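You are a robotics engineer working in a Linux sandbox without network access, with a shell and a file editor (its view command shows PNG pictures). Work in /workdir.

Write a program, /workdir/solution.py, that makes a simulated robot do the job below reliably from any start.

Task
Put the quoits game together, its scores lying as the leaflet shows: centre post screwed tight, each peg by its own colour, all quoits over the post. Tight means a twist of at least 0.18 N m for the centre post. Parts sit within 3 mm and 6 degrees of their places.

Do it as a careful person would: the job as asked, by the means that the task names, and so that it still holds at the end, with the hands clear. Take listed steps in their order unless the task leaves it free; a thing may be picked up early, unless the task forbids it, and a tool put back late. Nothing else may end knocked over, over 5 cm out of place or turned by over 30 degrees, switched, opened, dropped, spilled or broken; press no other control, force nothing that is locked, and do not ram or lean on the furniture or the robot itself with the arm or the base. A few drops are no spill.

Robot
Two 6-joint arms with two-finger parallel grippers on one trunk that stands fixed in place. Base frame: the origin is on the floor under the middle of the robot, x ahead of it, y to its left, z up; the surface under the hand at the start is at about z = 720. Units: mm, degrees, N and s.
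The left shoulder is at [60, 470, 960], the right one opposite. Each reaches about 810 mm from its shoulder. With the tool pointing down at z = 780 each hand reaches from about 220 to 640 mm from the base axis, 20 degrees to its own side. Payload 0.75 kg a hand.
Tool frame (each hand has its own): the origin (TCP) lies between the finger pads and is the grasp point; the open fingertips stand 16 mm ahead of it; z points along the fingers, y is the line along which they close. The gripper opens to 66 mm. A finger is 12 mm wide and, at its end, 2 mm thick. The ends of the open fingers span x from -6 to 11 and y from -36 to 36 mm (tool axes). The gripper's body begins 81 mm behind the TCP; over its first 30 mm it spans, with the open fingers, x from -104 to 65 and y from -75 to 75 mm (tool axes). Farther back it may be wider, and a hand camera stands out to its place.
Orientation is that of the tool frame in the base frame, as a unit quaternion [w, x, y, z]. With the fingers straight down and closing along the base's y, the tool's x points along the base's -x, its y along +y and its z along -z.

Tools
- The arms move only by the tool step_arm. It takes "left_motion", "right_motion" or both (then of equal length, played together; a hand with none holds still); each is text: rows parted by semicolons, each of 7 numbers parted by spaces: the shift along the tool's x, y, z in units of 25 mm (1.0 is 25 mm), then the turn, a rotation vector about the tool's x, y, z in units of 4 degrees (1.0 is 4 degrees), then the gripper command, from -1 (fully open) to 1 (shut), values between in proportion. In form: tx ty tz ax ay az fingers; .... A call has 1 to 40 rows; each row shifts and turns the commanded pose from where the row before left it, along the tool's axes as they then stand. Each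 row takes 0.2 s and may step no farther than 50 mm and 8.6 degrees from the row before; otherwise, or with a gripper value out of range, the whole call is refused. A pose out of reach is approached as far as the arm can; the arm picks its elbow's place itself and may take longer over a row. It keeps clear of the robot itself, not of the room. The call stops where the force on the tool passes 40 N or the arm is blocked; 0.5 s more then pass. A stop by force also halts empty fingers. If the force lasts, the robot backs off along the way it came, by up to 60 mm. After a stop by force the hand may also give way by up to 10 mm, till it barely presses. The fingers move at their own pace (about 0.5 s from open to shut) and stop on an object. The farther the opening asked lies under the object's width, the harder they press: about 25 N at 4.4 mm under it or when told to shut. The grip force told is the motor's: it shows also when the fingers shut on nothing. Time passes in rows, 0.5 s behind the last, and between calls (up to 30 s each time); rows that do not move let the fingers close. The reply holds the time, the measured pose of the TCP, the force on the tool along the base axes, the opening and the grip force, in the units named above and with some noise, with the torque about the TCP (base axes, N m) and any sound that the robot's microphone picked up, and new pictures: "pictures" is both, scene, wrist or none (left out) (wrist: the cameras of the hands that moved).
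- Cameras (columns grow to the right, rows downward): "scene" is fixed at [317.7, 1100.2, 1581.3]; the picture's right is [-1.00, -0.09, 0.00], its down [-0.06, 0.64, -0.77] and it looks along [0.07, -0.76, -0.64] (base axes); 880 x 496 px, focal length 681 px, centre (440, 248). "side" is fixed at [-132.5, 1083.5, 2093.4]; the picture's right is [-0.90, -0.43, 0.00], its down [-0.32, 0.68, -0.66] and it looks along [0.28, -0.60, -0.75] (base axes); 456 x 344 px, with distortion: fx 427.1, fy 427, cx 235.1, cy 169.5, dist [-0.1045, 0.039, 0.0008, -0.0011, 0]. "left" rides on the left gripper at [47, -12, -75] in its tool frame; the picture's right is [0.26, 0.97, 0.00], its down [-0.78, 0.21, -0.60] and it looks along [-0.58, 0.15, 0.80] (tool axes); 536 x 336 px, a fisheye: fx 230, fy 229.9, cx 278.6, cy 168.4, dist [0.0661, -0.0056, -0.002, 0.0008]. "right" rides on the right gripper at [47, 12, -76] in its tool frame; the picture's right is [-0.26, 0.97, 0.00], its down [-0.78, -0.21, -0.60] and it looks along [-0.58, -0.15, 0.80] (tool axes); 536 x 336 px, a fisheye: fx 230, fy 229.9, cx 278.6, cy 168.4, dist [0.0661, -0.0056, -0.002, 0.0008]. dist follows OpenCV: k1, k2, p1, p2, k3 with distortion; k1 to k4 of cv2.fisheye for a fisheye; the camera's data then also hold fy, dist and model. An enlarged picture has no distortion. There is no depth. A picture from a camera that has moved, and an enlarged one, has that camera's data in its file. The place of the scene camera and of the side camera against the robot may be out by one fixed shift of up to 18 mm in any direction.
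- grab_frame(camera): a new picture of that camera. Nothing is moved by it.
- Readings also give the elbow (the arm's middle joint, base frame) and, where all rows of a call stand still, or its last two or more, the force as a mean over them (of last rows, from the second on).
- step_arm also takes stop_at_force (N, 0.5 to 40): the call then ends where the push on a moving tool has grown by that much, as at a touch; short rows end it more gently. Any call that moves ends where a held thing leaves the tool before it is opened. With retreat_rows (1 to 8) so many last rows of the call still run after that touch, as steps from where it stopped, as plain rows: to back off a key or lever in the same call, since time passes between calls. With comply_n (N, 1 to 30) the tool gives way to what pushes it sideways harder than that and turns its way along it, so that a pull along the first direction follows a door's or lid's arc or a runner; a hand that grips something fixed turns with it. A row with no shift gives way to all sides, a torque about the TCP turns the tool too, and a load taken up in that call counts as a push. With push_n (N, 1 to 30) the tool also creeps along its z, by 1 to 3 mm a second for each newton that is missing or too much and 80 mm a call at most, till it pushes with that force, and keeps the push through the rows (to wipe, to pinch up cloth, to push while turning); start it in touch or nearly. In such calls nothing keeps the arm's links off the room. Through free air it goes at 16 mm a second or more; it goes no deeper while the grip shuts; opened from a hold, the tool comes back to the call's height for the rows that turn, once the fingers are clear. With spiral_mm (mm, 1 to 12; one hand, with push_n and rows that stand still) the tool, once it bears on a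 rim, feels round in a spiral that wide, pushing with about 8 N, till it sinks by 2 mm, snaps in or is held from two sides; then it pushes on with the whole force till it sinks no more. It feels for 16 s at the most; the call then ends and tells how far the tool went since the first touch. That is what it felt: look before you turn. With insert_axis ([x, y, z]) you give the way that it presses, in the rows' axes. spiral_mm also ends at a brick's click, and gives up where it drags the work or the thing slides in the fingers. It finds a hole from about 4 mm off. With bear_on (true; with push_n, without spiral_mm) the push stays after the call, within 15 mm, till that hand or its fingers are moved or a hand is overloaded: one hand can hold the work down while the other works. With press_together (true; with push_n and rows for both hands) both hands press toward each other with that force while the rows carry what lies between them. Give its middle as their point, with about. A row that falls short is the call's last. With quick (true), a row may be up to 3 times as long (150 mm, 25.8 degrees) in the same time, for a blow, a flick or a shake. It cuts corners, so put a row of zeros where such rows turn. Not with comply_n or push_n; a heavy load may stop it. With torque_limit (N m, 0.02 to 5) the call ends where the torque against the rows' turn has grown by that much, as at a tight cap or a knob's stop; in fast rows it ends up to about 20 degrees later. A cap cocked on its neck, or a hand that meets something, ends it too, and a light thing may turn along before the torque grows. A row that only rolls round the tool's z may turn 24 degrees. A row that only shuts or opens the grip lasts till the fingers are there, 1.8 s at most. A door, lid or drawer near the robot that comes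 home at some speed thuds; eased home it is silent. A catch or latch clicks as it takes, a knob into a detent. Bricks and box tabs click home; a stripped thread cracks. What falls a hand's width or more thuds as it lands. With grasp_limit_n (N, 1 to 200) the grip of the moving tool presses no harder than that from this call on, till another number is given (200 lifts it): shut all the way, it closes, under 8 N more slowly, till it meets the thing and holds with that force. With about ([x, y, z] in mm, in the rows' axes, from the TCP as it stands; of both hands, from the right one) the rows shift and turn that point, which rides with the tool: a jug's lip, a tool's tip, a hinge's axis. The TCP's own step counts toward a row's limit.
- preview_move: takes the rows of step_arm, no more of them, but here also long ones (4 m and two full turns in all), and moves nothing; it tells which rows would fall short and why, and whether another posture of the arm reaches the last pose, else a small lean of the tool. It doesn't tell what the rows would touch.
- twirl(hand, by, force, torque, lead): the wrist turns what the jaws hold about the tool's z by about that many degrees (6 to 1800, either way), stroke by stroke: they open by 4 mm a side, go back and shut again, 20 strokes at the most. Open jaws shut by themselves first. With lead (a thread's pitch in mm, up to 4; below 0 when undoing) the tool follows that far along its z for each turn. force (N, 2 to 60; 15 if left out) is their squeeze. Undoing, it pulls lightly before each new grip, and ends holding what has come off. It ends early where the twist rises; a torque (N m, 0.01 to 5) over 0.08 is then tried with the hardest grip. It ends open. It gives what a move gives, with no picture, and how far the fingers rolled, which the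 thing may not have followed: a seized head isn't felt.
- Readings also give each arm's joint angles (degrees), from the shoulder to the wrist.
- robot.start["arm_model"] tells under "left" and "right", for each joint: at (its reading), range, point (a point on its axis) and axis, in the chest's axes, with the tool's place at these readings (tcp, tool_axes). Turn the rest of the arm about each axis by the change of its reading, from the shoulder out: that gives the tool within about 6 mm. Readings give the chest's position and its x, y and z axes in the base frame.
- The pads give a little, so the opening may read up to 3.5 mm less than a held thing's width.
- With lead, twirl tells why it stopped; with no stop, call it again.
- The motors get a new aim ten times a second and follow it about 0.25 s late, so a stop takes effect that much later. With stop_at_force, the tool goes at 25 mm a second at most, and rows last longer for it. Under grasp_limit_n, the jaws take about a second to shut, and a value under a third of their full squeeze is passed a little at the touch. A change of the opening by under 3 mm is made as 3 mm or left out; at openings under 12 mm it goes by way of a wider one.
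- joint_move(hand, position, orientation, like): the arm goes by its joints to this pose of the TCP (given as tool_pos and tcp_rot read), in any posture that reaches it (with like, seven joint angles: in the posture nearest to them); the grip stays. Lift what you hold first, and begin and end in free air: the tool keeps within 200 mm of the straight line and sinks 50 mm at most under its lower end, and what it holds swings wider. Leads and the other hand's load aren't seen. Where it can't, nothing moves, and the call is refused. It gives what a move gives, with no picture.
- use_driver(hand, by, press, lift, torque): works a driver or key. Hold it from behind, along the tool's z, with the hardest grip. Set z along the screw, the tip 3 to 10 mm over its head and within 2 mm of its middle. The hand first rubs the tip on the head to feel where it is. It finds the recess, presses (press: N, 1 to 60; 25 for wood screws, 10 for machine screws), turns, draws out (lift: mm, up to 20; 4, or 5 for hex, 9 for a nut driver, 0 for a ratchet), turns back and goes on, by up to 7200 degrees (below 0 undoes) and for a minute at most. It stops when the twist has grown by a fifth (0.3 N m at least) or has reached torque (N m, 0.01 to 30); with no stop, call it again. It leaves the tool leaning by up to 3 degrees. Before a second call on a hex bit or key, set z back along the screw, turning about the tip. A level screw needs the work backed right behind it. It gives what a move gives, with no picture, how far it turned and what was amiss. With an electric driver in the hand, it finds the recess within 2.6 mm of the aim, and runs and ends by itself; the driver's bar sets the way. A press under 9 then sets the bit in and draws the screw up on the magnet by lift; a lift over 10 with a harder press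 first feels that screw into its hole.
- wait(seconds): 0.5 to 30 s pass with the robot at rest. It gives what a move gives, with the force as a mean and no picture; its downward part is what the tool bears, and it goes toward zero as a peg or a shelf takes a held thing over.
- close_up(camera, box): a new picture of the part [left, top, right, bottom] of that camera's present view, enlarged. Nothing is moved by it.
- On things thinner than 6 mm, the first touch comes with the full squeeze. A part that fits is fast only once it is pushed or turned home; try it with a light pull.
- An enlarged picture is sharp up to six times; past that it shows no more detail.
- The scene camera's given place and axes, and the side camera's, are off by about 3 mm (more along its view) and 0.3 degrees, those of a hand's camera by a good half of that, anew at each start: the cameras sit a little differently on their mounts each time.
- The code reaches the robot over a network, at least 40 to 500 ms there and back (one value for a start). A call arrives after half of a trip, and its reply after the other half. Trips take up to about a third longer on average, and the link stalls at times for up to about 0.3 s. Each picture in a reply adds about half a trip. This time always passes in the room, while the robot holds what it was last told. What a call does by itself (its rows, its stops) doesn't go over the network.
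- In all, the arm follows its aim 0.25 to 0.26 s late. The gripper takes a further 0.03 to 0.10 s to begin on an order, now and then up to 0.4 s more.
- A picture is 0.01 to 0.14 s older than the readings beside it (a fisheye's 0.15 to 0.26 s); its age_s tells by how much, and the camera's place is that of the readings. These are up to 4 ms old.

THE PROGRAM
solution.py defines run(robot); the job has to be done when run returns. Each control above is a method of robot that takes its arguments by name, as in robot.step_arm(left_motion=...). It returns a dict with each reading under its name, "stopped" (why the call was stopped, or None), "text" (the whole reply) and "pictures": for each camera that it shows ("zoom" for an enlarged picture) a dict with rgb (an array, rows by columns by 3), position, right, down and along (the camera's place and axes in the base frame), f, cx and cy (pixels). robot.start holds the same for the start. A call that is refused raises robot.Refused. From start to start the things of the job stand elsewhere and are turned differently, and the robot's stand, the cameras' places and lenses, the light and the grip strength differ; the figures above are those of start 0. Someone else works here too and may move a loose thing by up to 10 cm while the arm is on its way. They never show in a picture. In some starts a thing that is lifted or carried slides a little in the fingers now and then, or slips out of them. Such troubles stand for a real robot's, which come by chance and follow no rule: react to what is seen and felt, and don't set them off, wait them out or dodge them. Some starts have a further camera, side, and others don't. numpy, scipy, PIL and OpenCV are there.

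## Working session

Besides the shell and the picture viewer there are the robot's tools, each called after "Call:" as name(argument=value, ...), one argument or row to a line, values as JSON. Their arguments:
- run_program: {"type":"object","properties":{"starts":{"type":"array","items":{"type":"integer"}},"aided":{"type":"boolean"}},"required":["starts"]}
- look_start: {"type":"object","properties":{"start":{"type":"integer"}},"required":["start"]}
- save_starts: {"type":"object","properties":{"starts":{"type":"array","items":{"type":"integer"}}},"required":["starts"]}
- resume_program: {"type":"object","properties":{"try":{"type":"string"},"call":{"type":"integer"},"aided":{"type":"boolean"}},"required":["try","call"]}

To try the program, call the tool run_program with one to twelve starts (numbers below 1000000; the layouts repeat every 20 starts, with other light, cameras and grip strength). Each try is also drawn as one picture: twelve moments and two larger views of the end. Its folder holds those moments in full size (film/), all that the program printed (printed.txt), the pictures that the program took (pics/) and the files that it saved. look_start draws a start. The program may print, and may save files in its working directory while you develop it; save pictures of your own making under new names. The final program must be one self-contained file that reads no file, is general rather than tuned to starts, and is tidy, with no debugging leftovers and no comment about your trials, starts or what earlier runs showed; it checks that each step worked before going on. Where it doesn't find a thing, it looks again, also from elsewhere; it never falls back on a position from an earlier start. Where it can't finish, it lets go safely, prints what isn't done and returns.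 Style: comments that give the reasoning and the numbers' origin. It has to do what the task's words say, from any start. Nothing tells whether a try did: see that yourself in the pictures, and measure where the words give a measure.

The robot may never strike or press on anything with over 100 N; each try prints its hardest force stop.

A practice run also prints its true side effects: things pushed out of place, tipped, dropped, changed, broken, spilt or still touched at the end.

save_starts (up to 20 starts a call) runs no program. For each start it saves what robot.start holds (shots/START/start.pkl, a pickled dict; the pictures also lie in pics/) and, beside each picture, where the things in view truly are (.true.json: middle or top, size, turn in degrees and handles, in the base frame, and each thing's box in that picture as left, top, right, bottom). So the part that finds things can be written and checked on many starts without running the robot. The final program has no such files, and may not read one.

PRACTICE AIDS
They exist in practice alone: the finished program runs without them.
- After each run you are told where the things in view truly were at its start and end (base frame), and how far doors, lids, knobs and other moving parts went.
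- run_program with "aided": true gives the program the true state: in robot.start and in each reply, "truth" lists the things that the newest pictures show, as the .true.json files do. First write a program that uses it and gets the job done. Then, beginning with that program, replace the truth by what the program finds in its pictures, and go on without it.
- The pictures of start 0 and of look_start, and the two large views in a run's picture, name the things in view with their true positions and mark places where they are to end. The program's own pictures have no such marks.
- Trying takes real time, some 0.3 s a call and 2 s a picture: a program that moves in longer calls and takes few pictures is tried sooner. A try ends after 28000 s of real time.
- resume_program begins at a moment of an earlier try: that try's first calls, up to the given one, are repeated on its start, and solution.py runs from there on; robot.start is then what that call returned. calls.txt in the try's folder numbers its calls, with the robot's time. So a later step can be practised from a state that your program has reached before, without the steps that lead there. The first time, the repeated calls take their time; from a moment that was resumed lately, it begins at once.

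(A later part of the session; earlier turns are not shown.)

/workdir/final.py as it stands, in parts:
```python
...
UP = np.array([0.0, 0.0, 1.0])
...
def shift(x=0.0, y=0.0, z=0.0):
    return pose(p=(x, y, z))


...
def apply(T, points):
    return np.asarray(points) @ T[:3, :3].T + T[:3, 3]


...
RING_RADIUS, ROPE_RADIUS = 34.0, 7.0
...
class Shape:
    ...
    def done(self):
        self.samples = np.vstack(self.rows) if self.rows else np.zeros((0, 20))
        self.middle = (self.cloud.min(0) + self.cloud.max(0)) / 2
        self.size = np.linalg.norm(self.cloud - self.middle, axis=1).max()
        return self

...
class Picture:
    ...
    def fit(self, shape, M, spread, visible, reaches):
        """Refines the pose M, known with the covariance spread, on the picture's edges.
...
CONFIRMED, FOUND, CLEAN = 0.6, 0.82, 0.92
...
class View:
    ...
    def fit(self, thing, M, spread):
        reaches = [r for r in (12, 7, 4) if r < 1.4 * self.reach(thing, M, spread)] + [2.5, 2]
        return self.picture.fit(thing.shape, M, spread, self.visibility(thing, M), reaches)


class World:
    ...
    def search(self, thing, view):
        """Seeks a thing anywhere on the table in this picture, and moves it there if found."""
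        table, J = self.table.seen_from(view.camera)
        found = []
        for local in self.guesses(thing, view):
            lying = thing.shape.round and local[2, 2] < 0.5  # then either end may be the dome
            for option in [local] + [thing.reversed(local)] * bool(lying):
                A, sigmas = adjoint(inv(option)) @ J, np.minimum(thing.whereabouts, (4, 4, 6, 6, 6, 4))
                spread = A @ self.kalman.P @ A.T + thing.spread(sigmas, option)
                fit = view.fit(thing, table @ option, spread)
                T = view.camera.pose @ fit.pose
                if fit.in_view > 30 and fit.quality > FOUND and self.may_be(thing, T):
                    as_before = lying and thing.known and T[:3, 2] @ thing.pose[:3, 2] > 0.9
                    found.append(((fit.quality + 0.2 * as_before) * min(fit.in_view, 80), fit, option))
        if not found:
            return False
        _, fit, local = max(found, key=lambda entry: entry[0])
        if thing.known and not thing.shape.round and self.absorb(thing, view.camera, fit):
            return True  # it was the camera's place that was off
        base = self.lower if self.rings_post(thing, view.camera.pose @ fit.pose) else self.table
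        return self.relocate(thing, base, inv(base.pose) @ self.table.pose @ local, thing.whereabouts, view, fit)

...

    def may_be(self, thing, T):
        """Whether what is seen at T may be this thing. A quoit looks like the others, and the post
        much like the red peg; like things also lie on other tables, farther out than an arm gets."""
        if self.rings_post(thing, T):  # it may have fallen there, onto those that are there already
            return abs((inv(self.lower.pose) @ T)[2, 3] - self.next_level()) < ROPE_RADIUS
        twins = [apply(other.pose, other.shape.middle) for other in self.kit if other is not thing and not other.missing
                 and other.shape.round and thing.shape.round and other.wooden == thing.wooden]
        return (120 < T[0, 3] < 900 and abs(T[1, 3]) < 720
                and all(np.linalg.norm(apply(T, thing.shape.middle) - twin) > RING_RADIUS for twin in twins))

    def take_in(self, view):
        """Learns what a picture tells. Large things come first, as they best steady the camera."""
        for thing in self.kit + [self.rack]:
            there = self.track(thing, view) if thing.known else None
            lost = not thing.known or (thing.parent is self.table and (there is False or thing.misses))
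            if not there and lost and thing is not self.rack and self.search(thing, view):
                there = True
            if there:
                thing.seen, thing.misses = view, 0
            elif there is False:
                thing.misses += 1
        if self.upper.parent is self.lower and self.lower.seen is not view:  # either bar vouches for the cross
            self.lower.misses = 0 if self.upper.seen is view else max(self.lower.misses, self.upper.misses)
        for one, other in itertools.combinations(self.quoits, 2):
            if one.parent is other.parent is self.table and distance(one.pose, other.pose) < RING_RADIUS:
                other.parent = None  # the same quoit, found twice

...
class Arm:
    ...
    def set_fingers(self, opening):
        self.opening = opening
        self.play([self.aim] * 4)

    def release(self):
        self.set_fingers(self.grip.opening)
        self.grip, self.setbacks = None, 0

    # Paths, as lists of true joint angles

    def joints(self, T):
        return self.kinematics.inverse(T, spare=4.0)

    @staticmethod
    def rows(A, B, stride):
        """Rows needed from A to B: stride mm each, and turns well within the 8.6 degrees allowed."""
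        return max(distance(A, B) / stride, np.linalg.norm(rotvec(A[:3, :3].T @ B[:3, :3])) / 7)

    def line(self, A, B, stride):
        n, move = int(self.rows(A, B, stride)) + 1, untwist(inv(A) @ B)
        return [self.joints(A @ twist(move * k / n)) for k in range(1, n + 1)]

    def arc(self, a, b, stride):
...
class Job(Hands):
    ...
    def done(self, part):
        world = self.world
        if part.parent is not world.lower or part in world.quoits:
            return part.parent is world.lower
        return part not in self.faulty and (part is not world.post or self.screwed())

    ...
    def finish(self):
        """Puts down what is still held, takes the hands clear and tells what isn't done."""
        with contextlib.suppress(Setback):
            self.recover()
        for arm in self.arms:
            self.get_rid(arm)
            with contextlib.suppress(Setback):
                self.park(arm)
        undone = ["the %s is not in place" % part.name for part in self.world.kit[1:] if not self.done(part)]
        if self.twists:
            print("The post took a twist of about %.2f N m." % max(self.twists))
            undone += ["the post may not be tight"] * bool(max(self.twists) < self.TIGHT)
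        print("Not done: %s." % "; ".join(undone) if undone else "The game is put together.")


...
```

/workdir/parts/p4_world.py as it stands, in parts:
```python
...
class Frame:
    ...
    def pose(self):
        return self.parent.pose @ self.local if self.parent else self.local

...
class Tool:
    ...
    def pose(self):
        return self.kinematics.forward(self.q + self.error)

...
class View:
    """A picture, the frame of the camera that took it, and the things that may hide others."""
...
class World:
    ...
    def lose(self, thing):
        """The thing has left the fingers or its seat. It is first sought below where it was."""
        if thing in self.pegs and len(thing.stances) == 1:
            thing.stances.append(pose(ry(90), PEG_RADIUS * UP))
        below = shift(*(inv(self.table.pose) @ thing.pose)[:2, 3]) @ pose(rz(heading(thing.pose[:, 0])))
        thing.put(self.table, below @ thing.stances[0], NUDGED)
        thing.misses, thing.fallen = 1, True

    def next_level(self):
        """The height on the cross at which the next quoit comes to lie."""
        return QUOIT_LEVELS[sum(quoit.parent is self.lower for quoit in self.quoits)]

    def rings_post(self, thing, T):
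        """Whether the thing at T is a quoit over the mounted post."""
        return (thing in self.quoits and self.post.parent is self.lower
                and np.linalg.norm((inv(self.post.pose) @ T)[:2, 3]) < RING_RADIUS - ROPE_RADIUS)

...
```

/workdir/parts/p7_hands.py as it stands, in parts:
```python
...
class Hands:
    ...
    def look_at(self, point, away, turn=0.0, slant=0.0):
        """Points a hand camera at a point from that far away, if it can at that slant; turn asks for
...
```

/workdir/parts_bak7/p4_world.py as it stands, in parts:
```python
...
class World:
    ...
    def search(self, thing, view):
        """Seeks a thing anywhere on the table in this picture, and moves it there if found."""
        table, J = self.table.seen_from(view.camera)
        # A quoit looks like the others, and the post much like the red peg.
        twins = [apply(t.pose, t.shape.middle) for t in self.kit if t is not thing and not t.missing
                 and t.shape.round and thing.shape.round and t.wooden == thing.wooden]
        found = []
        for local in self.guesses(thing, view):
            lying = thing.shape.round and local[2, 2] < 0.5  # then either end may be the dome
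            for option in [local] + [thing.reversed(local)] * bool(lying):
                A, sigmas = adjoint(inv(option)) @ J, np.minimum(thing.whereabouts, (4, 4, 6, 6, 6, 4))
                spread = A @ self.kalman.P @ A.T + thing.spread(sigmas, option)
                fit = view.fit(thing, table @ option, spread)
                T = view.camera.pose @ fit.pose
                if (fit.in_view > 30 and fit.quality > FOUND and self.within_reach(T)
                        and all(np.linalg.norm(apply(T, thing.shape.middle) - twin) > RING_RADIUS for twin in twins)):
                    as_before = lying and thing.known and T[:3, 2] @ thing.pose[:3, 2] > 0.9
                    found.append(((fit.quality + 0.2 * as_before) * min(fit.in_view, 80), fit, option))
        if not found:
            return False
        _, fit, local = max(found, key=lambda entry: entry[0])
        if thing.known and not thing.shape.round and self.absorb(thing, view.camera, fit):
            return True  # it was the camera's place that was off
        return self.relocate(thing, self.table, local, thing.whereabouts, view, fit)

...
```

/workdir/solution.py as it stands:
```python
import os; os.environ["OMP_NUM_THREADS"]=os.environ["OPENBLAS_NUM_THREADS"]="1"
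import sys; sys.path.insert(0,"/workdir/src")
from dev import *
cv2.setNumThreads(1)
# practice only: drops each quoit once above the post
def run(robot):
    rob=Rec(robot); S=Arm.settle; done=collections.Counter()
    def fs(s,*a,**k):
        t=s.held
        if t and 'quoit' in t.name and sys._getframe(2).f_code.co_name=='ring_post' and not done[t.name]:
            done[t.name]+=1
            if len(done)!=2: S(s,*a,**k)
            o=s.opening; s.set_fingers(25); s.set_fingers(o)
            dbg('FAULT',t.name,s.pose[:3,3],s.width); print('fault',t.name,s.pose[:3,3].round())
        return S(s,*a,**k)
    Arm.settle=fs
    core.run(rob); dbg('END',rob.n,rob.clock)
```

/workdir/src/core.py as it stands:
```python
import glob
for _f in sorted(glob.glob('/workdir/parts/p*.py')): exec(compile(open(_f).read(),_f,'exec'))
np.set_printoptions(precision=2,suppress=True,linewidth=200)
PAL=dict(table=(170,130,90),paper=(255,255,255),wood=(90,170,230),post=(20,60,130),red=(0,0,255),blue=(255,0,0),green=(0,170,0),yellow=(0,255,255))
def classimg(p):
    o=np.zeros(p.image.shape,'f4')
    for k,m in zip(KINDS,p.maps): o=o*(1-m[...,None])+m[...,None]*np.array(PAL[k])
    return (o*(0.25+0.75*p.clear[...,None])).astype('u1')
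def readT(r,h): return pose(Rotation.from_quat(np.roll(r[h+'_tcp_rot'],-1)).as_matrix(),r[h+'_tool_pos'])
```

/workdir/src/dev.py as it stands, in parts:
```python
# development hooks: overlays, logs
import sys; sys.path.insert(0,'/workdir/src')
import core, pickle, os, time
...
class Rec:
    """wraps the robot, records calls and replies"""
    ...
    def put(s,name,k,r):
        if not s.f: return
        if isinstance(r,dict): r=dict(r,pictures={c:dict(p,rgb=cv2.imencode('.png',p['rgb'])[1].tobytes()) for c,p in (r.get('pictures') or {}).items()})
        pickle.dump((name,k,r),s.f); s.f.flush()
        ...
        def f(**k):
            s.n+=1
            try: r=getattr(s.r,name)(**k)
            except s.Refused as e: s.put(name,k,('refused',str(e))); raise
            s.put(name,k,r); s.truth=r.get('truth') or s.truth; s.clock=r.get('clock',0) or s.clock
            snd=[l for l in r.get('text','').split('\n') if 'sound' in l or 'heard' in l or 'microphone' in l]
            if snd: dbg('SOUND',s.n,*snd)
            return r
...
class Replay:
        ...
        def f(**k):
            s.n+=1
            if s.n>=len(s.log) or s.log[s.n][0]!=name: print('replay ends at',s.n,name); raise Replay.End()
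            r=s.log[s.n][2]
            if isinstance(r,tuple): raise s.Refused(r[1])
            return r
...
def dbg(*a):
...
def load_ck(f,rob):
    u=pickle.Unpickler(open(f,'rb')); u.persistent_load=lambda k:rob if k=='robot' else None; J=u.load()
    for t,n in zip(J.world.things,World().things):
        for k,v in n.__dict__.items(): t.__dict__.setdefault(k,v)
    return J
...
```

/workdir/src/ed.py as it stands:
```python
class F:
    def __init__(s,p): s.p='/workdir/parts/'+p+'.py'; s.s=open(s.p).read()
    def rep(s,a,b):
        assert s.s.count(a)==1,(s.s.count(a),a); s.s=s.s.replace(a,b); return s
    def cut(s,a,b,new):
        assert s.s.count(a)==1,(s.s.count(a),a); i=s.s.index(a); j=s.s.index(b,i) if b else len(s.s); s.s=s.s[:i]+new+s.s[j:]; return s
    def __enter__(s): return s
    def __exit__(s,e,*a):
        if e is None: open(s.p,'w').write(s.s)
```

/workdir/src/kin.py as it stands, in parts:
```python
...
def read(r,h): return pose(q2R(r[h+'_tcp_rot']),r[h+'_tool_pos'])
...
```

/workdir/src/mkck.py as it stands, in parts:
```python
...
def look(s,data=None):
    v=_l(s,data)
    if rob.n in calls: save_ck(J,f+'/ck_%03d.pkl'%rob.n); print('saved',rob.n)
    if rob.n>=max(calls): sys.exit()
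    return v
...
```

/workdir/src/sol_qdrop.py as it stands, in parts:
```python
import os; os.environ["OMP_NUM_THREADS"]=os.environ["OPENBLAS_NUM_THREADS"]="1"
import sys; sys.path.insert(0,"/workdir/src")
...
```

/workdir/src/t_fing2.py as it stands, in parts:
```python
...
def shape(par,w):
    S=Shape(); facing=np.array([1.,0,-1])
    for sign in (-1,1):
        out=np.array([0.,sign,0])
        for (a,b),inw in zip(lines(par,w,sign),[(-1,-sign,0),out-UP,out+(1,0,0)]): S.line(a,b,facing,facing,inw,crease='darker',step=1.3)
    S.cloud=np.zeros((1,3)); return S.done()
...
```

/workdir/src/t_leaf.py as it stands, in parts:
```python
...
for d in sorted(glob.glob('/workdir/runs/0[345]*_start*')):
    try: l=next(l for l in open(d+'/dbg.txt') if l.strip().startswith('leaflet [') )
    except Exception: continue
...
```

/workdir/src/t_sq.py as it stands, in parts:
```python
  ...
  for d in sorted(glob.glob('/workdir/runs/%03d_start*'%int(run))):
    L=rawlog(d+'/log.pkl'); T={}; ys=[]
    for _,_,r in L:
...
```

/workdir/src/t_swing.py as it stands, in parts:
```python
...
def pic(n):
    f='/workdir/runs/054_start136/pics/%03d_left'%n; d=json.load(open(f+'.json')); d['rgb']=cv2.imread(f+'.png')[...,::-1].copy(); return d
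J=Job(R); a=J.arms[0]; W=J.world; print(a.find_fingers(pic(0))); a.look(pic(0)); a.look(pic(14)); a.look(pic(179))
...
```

```bash
cd /workdir && cat > /tmp/e.py <<'EOF'
import sys; sys.path.insert(0,'/workdir/src')
from ed import F
with F('p4_world') as f:
    f.rep('''        return [T for score, T in sorted(scored, key=lambda pair: -pair[0]) if score > 0.3][:5]
''','''        best = [T for score, T in sorted(scored, key=lambda pair: -pair[0]) if score > 0.3][:5]
        if thing.fallen and self.rings_post(thing, self.post.pose):  # over the post, no table shows within it
            best += [self.lower.local @ shift(*move[:2], self.next_level()) for move in grid]
        return best
''')
EOF
python3 /tmp/e.py
cat > src/t_perch.py <<'EOF'
import os; os.environ["OMP_NUM_THREADS"]=os.environ["OPENBLAS_NUM_THREADS"]="1"
import sys,re; sys.path.insert(0,"/workdir/src")
import dev
from dev import *
run=sys.argv[1]; os.makedirs('/tmp/pp'+run,exist_ok=True); os.chdir('/tmp/pp'+run); dev.LOG=sys.stdout
d='/workdir/runs/'+run; txt=open(d+'/dbg.txt').read()
calls=[int(c) for c in re.findall(r'STEP quoit \d call (\d+) clock [\d.]+\nLOST',txt)]
rp=Replay(d+'/log.pkl'); on=[]
for c in calls:
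    rob=Rec(rp); rp.n=rob.n=c; J=load_ck(d+'/ck_%03d.pkl'%c,rob); W=J.world
    for n,l in on:
        q=next(q for q in W.quoits if q.name==n); q.put(W.lower,l,(3,3,2,3,3,0))
    arm=next(a for a in J.arms if a.held); q=arm.held; print('==',run,c,q.name)
    try:
        arm.set_fingers(arm.opening); W.lose(q); arm.release()
        for turn in (0,90,-90):
            if q.missing: J.look_at(apply(q.pose,q.shape.middle),240,turn)
    except Replay.End: pass
    print('   ->',q.parent.name,q.missing,(inv(W.lower.pose)@q.pose)[:3,3])
    on.append((q.name,q.local if q.parent is W.lower else shift(z=QUOIT_LEVELS[len(on)])))
EOF
for r in 160 162 166 167; do python3 src/t_perch.py 058_start$r > /tmp/pp$r.txt 2>&1 & done; wait; cat /tmp/pp16?.txt | cut -c1-200
```

```text
== 058_start160 558 quoit 1
  look 563l low:102/0.94 upp:94/0.93 red:51/1.00 gre:26/1.00 yel:56/0.98 cen:61/0.89 rac:157/1.00
  look 565l low:79/0.95 upp:92/0.97 red:49/1.00 gre:25/1.00 yel:38/0.95 cen:57/0.84 rac:171/1.00
  look 567l low:97/0.90 upp:101/0.94 red:54/1.00 blu:34/0.97 gre:47/1.00 cen:61/0.79 q2:67/0.76
   -> table True [0.52 0.97 7.07]
== 058_start160 997 quoit 2
  look 1002l low:88/0.97 upp:90/0.98 red:45/1.00 gre:34/1.00 yel:52/0.96 cen:44/0.95 rac:157/1.00
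  look 1004l low:87/0.97 upp:92/0.96 red:35/1.00 blu:53/0.98 yel:50/0.96 cen:42/0.86 rac:160/1.00
  look 1006l low:89/0.93 upp:90/0.95 red:54/1.00 blu:33/1.00 gre:49/1.00 cen:41/0.88
   -> table True [-0.76  0.34  7.22]
== 058_start160 1437 quoit 3
  look 1442l low:86/0.97 upp:81/0.98 red:49/1.00 gre:33/1.00 yel:53/0.96 cen:40/0.90 rac:156/1.00
  look 1444l low:86/0.93 upp:89/0.97 red:36/1.00 blu:52/0.98 yel:52/1.00 cen:40/0.93 rac:159/0.99
  look 1446l low:86/0.93 upp:89/0.95 red:51/1.00 blu:35/1.00 gre:50/1.00 cen:43/0.88
   -> table True [-0.85  0.34  7.27]
== 058_start162 484 quoit 3
  look 489r low:192/0.94 upp:53/0.81 red:57/1.00 blu:56/1.00 gre:48/1.00 cen:78/0.92 q1:39/1.00 rac:125/0.92
  look 492l low:102/0.89 upp:87/0.88 red:56/1.00 blu:51/1.00 gre:48/1.00 cen:62/0.90 q1:54/1.00 rac:142/0.98
  look 494l low:101/0.90 upp:104/0.89 red:57/1.00 blu:54/1.00 yel:51/0.96 cen:60/0.85 q1:90/1.00 q2:81/0.99
   -> table True [2.42 3.1  7.13]
== 058_start162 893 quoit 1
  look 898r low:172/0.94 upp:53/0.83 red:59/1.00 blu:58/1.00 gre:51/1.00 cen:64/0.94 rac:124/0.97
  look 901l low:94/0.92 upp:90/0.93 red:56/0.98 blu:57/1.00 gre:50/1.00 cen:45/0.87 rac:146/0.98
  look 903l low:96/0.91 upp:89/0.93 red:52/1.00 blu:52/1.00 yel:51/0.94 cen:39/0.90 q2:82/1.00
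   -> table True [2.04 1.3  7.38]
== 058_start162 1314 quoit 2
  look 1319r low:166/0.96 upp:69/0.92 red:53/1.00 blu:59/1.00 gre:50/1.00 cen:54/0.96 rac:124/0.98
  look 1322l low:92/0.88 upp:85/0.96 red:59/1.00 blu:53/1.00 gre:51/1.00 cen:42/0.86 rac:142/0.99
  look 1324l low:90/0.91 upp:88/0.92 red:52/0.98 blu:50/1.00 yel:48/0.94 cen:40/0.93
   -> table True [0.23 1.73 7.38]
== 058_start166 494 quoit 2
  look 499r low:146/0.95 upp:79/0.96 red:47/1.00 blu:35/1.00 gre:30/0.97 yel:40/0.97 cen:78/0.85 rac:149/0.98
  look 502l low:82/0.97 upp:80/0.97 red:49/1.00 yel:37/0.92 cen:55/0.82 rac:112/1.00
  look 504l low:94/0.94 upp:97/0.92 red:52/1.00 blu:29/1.00 gre:51/0.96 cen:61/0.80 q1:27/0.67 q3:24/0.92
   -> table True [-0.22  1.01  7.69]
== 058_start167 676 quoit 2
  look 681r low:54/0.94 upp:193/0.98 red:50/1.00 gre:58/1.00 yel:59/0.97 cen:80/0.82 q3:46/0.91 rac:137/1.00
  look 684l low:98/0.94 upp:103/0.93 red:46/1.00 gre:50/1.00 yel:52/0.92 cen:58/0.71 q3:69/0.90 rac:64/1.00
  look 686l low:101/0.91 upp:105/0.93 blu:50/1.00 gre:50/1.00 yel:53/0.92 cen:59/0.90 q1:34/0.88 q3:42/0.90
   -> table True [0.22 0.03 6.9 ]
== 058_start167 767 quoit 1
  look 772r low:52/0.94 upp:178/0.96 red:52/1.00 gre:55/1.00 yel:60/0.95 cen:61/0.84 rac:137/0.99
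  look 775l low:89/0.96 upp:94/0.98 red:49/1.00 gre:51/1.00 yel:52/0.92 cen:40/1.00 rac:64/1.00
  look 777l low:88/0.96 upp:94/0.97 blu:44/1.00 gre:55/1.00 yel:52/0.94 cen:41/0.95
   -> table True [-2.14  3.17  6.94]
```

```bash
cd /workdir && cat >> src/t_perch.py <<'EOF'
EOF
python3 - <<'EOF'
s=open('/workdir/src/t_perch.py').read()
s=s.replace("rp=Replay(","""_f=View.fit
def ff(s,t,M,sp):
    f=_f(s,t,M,sp)
    if sys._getframe(1).f_code.co_name=='search' and W.rings_post(t,s.camera.pose@f.pose): print('      fit',f.in_view,round(f.quality,2),(inv(W.lower.pose)@s.camera.pose@f.pose)[:3,3].round(1))
    return f
View.fit=ff
rp=Replay(""")
open('/workdir/src/t_perch2.py','w').write(s)
EOF
python3 src/t_perch2.py 058_start160 | cut -c1-120 | awk '/fit/{printf "%s |", $0; next}{print ""; print}' | sed 's/  */ /g'
python3 - <<'EOF'
import cv2,numpy as np
ims=[cv2.imread('/workdir/runs/058_start160/ov/%s.jpg'%n)[100:400,250:600] for n in ('563l','1002l','1442l')]
cv2.imwrite('/workdir/v/perch.png',cv2.resize(np.hstack(ims),None,fx=1.5,fy=1.5))
EOF
```

```text
== 058_start160 558 quoit 1
 fit 12 0.0 [-6. -6. 31.] | fit 9 0.0 [-6. 0. 31.] | fit 11 0.0 [-6. 6. 31.] | fit 11 0.0 [-0. -6. 31.] | fit 9 0.0 [-0. 0. 31.] | fit 11 0.0 [-0. 6. 31.] | fit 11 0.0 [ 6. -6. 31.] | fit 7 0.0 [ 6. 0. 31.] | fit 9 0.0 [ 6. 6. 31.] |
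 look 563l low:102/0.94 upp:94/0.93 red:51/1.00 gre:26/1.00 yel:56/0.98 cen:61/0.89 rac:157/1.00
 fit 10 0.0 [-6. -6. 31.] | fit 5 0.0 [-6. 0. 31.] | fit 7 0.0 [-6. 6. 31.] | fit 6 0.0 [-0. -6. 31.] | fit 8 0.0 [-0. 0. 31.] | fit 8 0.0 [-0. 6. 31.] | fit 7 0.0 [ 6. -6. 31.] | fit 8 0.0 [ 6. -0. 31.] | fit 8 0.0 [ 6. 6. 31.] |
 look 565l low:79/0.95 upp:92/0.97 red:49/1.00 gre:25/1.00 yel:38/0.95 cen:57/0.84 rac:171/1.00
 fit 11 0.0 [-6. -6. 31.] | fit 11 0.0 [ 0.4 0.1 31.3] | fit 13 0.0 [-6. 6. 31.] | fit 8 0.0 [ 0. -6. 31.] | fit 11 0.0 [ 0. -0. 31.] | fit 9 0.0 [ 0. 6. 31.] | fit 10 0.0 [ 6. -6. 31.] | fit 12 0.0 [ 1.2 0.1 31.1] | fit 11 0.0 [ 6. 6. 31.] |
 look 567l low:97/0.90 upp:101/0.94 red:54/1.00 blu:34/0.97 gre:47/1.00 cen:61/0.79 q2:67/0.76

 -> table True [0.52 0.97 7.07]

== 058_start160 997 quoit 2
 fit 10 0.0 [-6. -6. 45.] | fit 12 0.0 [ 2. 1.9 41. ] | fit 7 0.0 [-6. 6. 45.] | fit 9 0.0 [-0. -6. 45.] | fit 2 0.0 [-0. -0. 45.] | fit 9 0.0 [-0. 6. 45.] | fit 5 0.0 [ 6. -6. 45.] | fit 7 0.0 [ 6. 0. 45.] | fit 7 0.0 [ 6. 6. 45.] |
 look 1002l low:88/0.97 upp:90/0.98 red:45/1.00 gre:34/1.00 yel:52/0.96 cen:44/0.95 rac:157/1.00
 fit 8 0.0 [-6. -6. 45.] | fit 8 0.0 [-6. 0. 45.] | fit 7 0.0 [-6. 6. 45.] | fit 13 0.0 [ 2.7 1.3 41.6] | fit 4 0.0 [-0. 0. 45.] | fit 7 0.0 [-0. 6. 45.] | fit 10 0.0 [ 6. -6. 45.] | fit 9 0.0 [ 6. 0. 45.] | fit 7 0.0 [ 6. 6. 45.] |
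 look 1004l low:87/0.97 upp:92/0.96 red:35/1.00 blu:53/0.98 yel:50/0.96 cen:42/0.86 rac:160/1.00
 fit 7 0.0 [-6. -6. 45.] | fit 9 0.0 [-6. 0. 45.] | fit 10 0.0 [-6. 6. 45.] | fit 8 0.0 [-0. -6. 45.] | fit 5 0.0 [-0. 0. 45.] | fit 13 1.0 [ 7.7 6.7 47.2] | fit 8 0.0 [ 6. -6. 45.] | fit 8 0.0 [ 6. 0. 45.] | fit 8 0.0 [ 6. 6. 45.] |
 look 1006l low:89/0.93 upp:90/0.95 red:54/1.00 blu:33/1.00 gre:49/1.00 cen:41/0.88

 -> table True [-0.76 0.34 7.22]

== 058_start160 1437 quoit 3
 fit 11 0.0 [-6. -6. 59.] | fit 12 1.0 [-2. 0.5 56.8] | fit 9 0.0 [-6. 6. 59.] | fit 10 0.0 [-0. -6. 59.] | fit 6 0.0 [-0. 0. 59.] | fit 11 0.0 [-0. 6. 59.] | fit 8 0.0 [ 6. -6. 59.] | fit 7 0.0 [ 6. 0. 59.] | fit 10 0.0 [ 6. 6. 59.] |
 look 1442l low:86/0.97 upp:81/0.98 red:49/1.00 gre:33/1.00 yel:53/0.96 cen:40/0.90 rac:156/1.00
 fit 9 0.0 [-6. -6. 59.] | fit 11 0.0 [-6. 0. 59.] | fit 10 0.0 [-6. 6. 59.] | fit 13 0.92 [-0.1 -1.7 57.1] | fit 6 0.0 [ 0. 0. 59.] | fit 7 0.0 [-0. 6. 59.] | fit 11 0.0 [ 6. -6. 59.] | fit 10 0.0 [ 6. 0. 59.] | fit 8 0.0 [ 6. 6. 59.] |
 look 1444l low:86/0.93 upp:89/0.97 red:36/1.00 blu:52/0.98 yel:52/1.00 cen:40/0.93 rac:159/0.99
 fit 8 0.0 [-6. -6. 59.] | fit 10 0.0 [-6. 0. 59.] | fit 11 0.0 [-6. 6. 59.] | fit 8 0.0 [ 0. -6. 59.] | fit 6 0.0 [ 0. 0. 59.] | fit 13 0.92 [ 3.7 4.4 61.2] | fit 9 0.0 [ 6. -6. 59.] | fit 10 0.0 [ 6. 0. 59.] | fit 9 0.0 [ 6. 6. 59.] |
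 look 1446l low:86/0.93 upp:89/0.95 red:51/1.00 blu:35/1.00 gre:50/1.00 cen:43/0.88

 -> table True [-0.85 0.34 7.27]
```

View /workdir/v/perch.png

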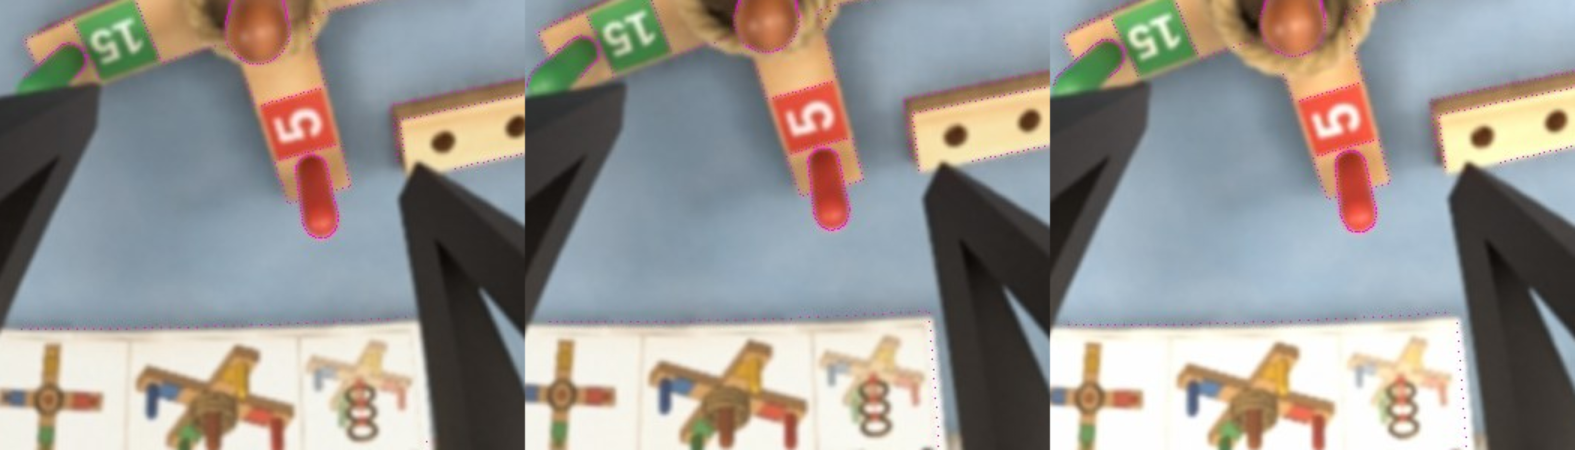

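```bash
cd /workdir && cp parts_bak7/*.py parts/ && cat > /tmp/e.py <<'EOF'
import sys; sys.path.insert(0,'/workdir/src')
from ed import F
with F('p4_world') as f:
    f.rep('''        # A quoit looks like the others, and the post much like the red peg.
        twins = [apply(t.pose, t.shape.middle) for t in self.kit if t is not thing and not t.missing
                 and t.shape.round and thing.shape.round and t.wooden == thing.wooden]
''','')
    f.rep('''                if (fit.in_view > 30 and fit.quality > FOUND and self.within_reach(T)
                        and all(np.linalg.norm(apply(T, thing.shape.middle) - twin) > RING_RADIUS for twin in twins)):
''','''                if fit.in_view > 30 and fit.quality > FOUND and self.may_be(thing, T):
''')
    f.cut('''    @staticmethod
    def within_reach(T):''','''    def take_in(self, view):''','''    def may_be(self, thing, T):
        """Whether what is seen at T may be this thing. A quoit looks like the others, and the post
        much like the red peg; like things also lie on other tables, farther out than an arm gets."""
        twins = [apply(other.pose, other.shape.middle) for other in self.kit if other is not thing and not other.missing
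                 and other.shape.round and thing.shape.round and other.wooden == thing.wooden]
        if thing in self.quoits and self.post.parent is self.lower:  # those over the post are to stay there
            twins.append(apply(self.post.pose, 3 * ROPE_RADIUS * UP))
        return (120 < T[0, 3] < 900 and abs(T[1, 3]) < 720
                and all(np.linalg.norm(apply(T, thing.shape.middle) - twin) > RING_RADIUS for twin in twins))

''')
with F('p8_job') as f:
    f.rep('''        undone = ["the %s is not in place" % part.name for part in self.world.kit[1:] if not self.done(part)]
''','''        undone = ["the %s is %s" % (part.name, "lost from sight" if part.missing else "not in place")
                  for part in self.world.kit[1:] if not self.done(part)]
''')
EOF
python3 /tmp/e.py && python3 src/build.py && cp final.py solution.py && cp final.py final_059.py && (timeout 500 python3 src/t_fault.py 1 2 3 4 2>&1 | tail -8 | cut -c1-200); head -40 solution.py
```

```text
lines 2261 longest 120 over120 0 used once: []
1 ok 48s site(1 409,160 -75) low/l2 >409,160 site(0 409,160 -75) upp/l7 <SLIP> !!slipped site(0 409,160 -75) upp/l2 cen/l1 >330,210 cen/l0 <BLIND> !!the centre post has shifted in the fingers LAY330,2
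2 ok 17s site(1 349,80 -44) low/l1 >350,80 site(0 349,80 -44) upp/l5 cen/l1 >390,209 cen/l0 red/l0 blu/l0 gre/l0 yel/l0 q/r2 q/r2 <MOVED> !!the quoit 1 is not where it was q/r2 q/r2
3 ok 18s site(1 349,79 -44) cen/l0 <MOVED> !!the centre post is not where it was site(1 349,79 -44) low/l5 <MOVED> !!the lower bar is not where it was site(1 349,79 -44) low/l1 >350,80 site(0 349,79 -
4 ok 18s site(1 349,120 135) low/l1 >350,120 site(0 349,120 135) upp/r3 cen/l3 >404,295 cen/l1 >390,270 cen/l0 red/l0 blu/l0 gre/l0 yel/l0 q/r2 q/r2 q/r2
"""Puts a quoits game together: cross, centre post, four pegs and three quoits.

Both hands first look the table over with their own cameras. Shapes of the parts are fitted to the
edges in every picture, and a Kalman filter keeps track of all parts and of the arms' own errors.
Then the upper bar is laid into the lower one, the post is stood up, set on the stud and screwed
down, each peg is pressed into the hole by its colour, and the quoits are lowered over the post.

Each step looks before it grips and before it lets go. If a part has been moved, has slipped or
doesn't seat, the step is planned anew from what the cameras then show.
"""

import collections
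import contextlib
import functools
import itertools
import re

import cv2
import numpy as np
from scipy.spatial import ConvexHull
from scipy.spatial.transform import Rotation

# ---------------------------------------------------------------------------------------------
# Poses and arm kinematics. Poses are 4 x 4 matrices, lengths are mm and angles degrees.
# ---------------------------------------------------------------------------------------------

UP = np.array([0.0, 0.0, 1.0])


def rot(vector):
    return cv2.Rodrigues(np.radians(np.asarray(vector, float)))[0]


def rotvec(R):
    """Rotation vector of R. The short formula loses its axis near a half turn."""
    v = np.array([R[2, 1] - R[1, 2], R[0, 2] - R[2, 0], R[1, 0] - R[0, 1]]) / 2
    sine, cosine = np.linalg.norm(v), (np.trace(R) - 1) / 2
    if cosine < -0.9:
        return Rotation.from_matrix(R).as_rotvec(degrees=True)
    return np.degrees(v * (np.arctan2(sine, cosine) / sine if sine > 1e-9 else 1.0))
```

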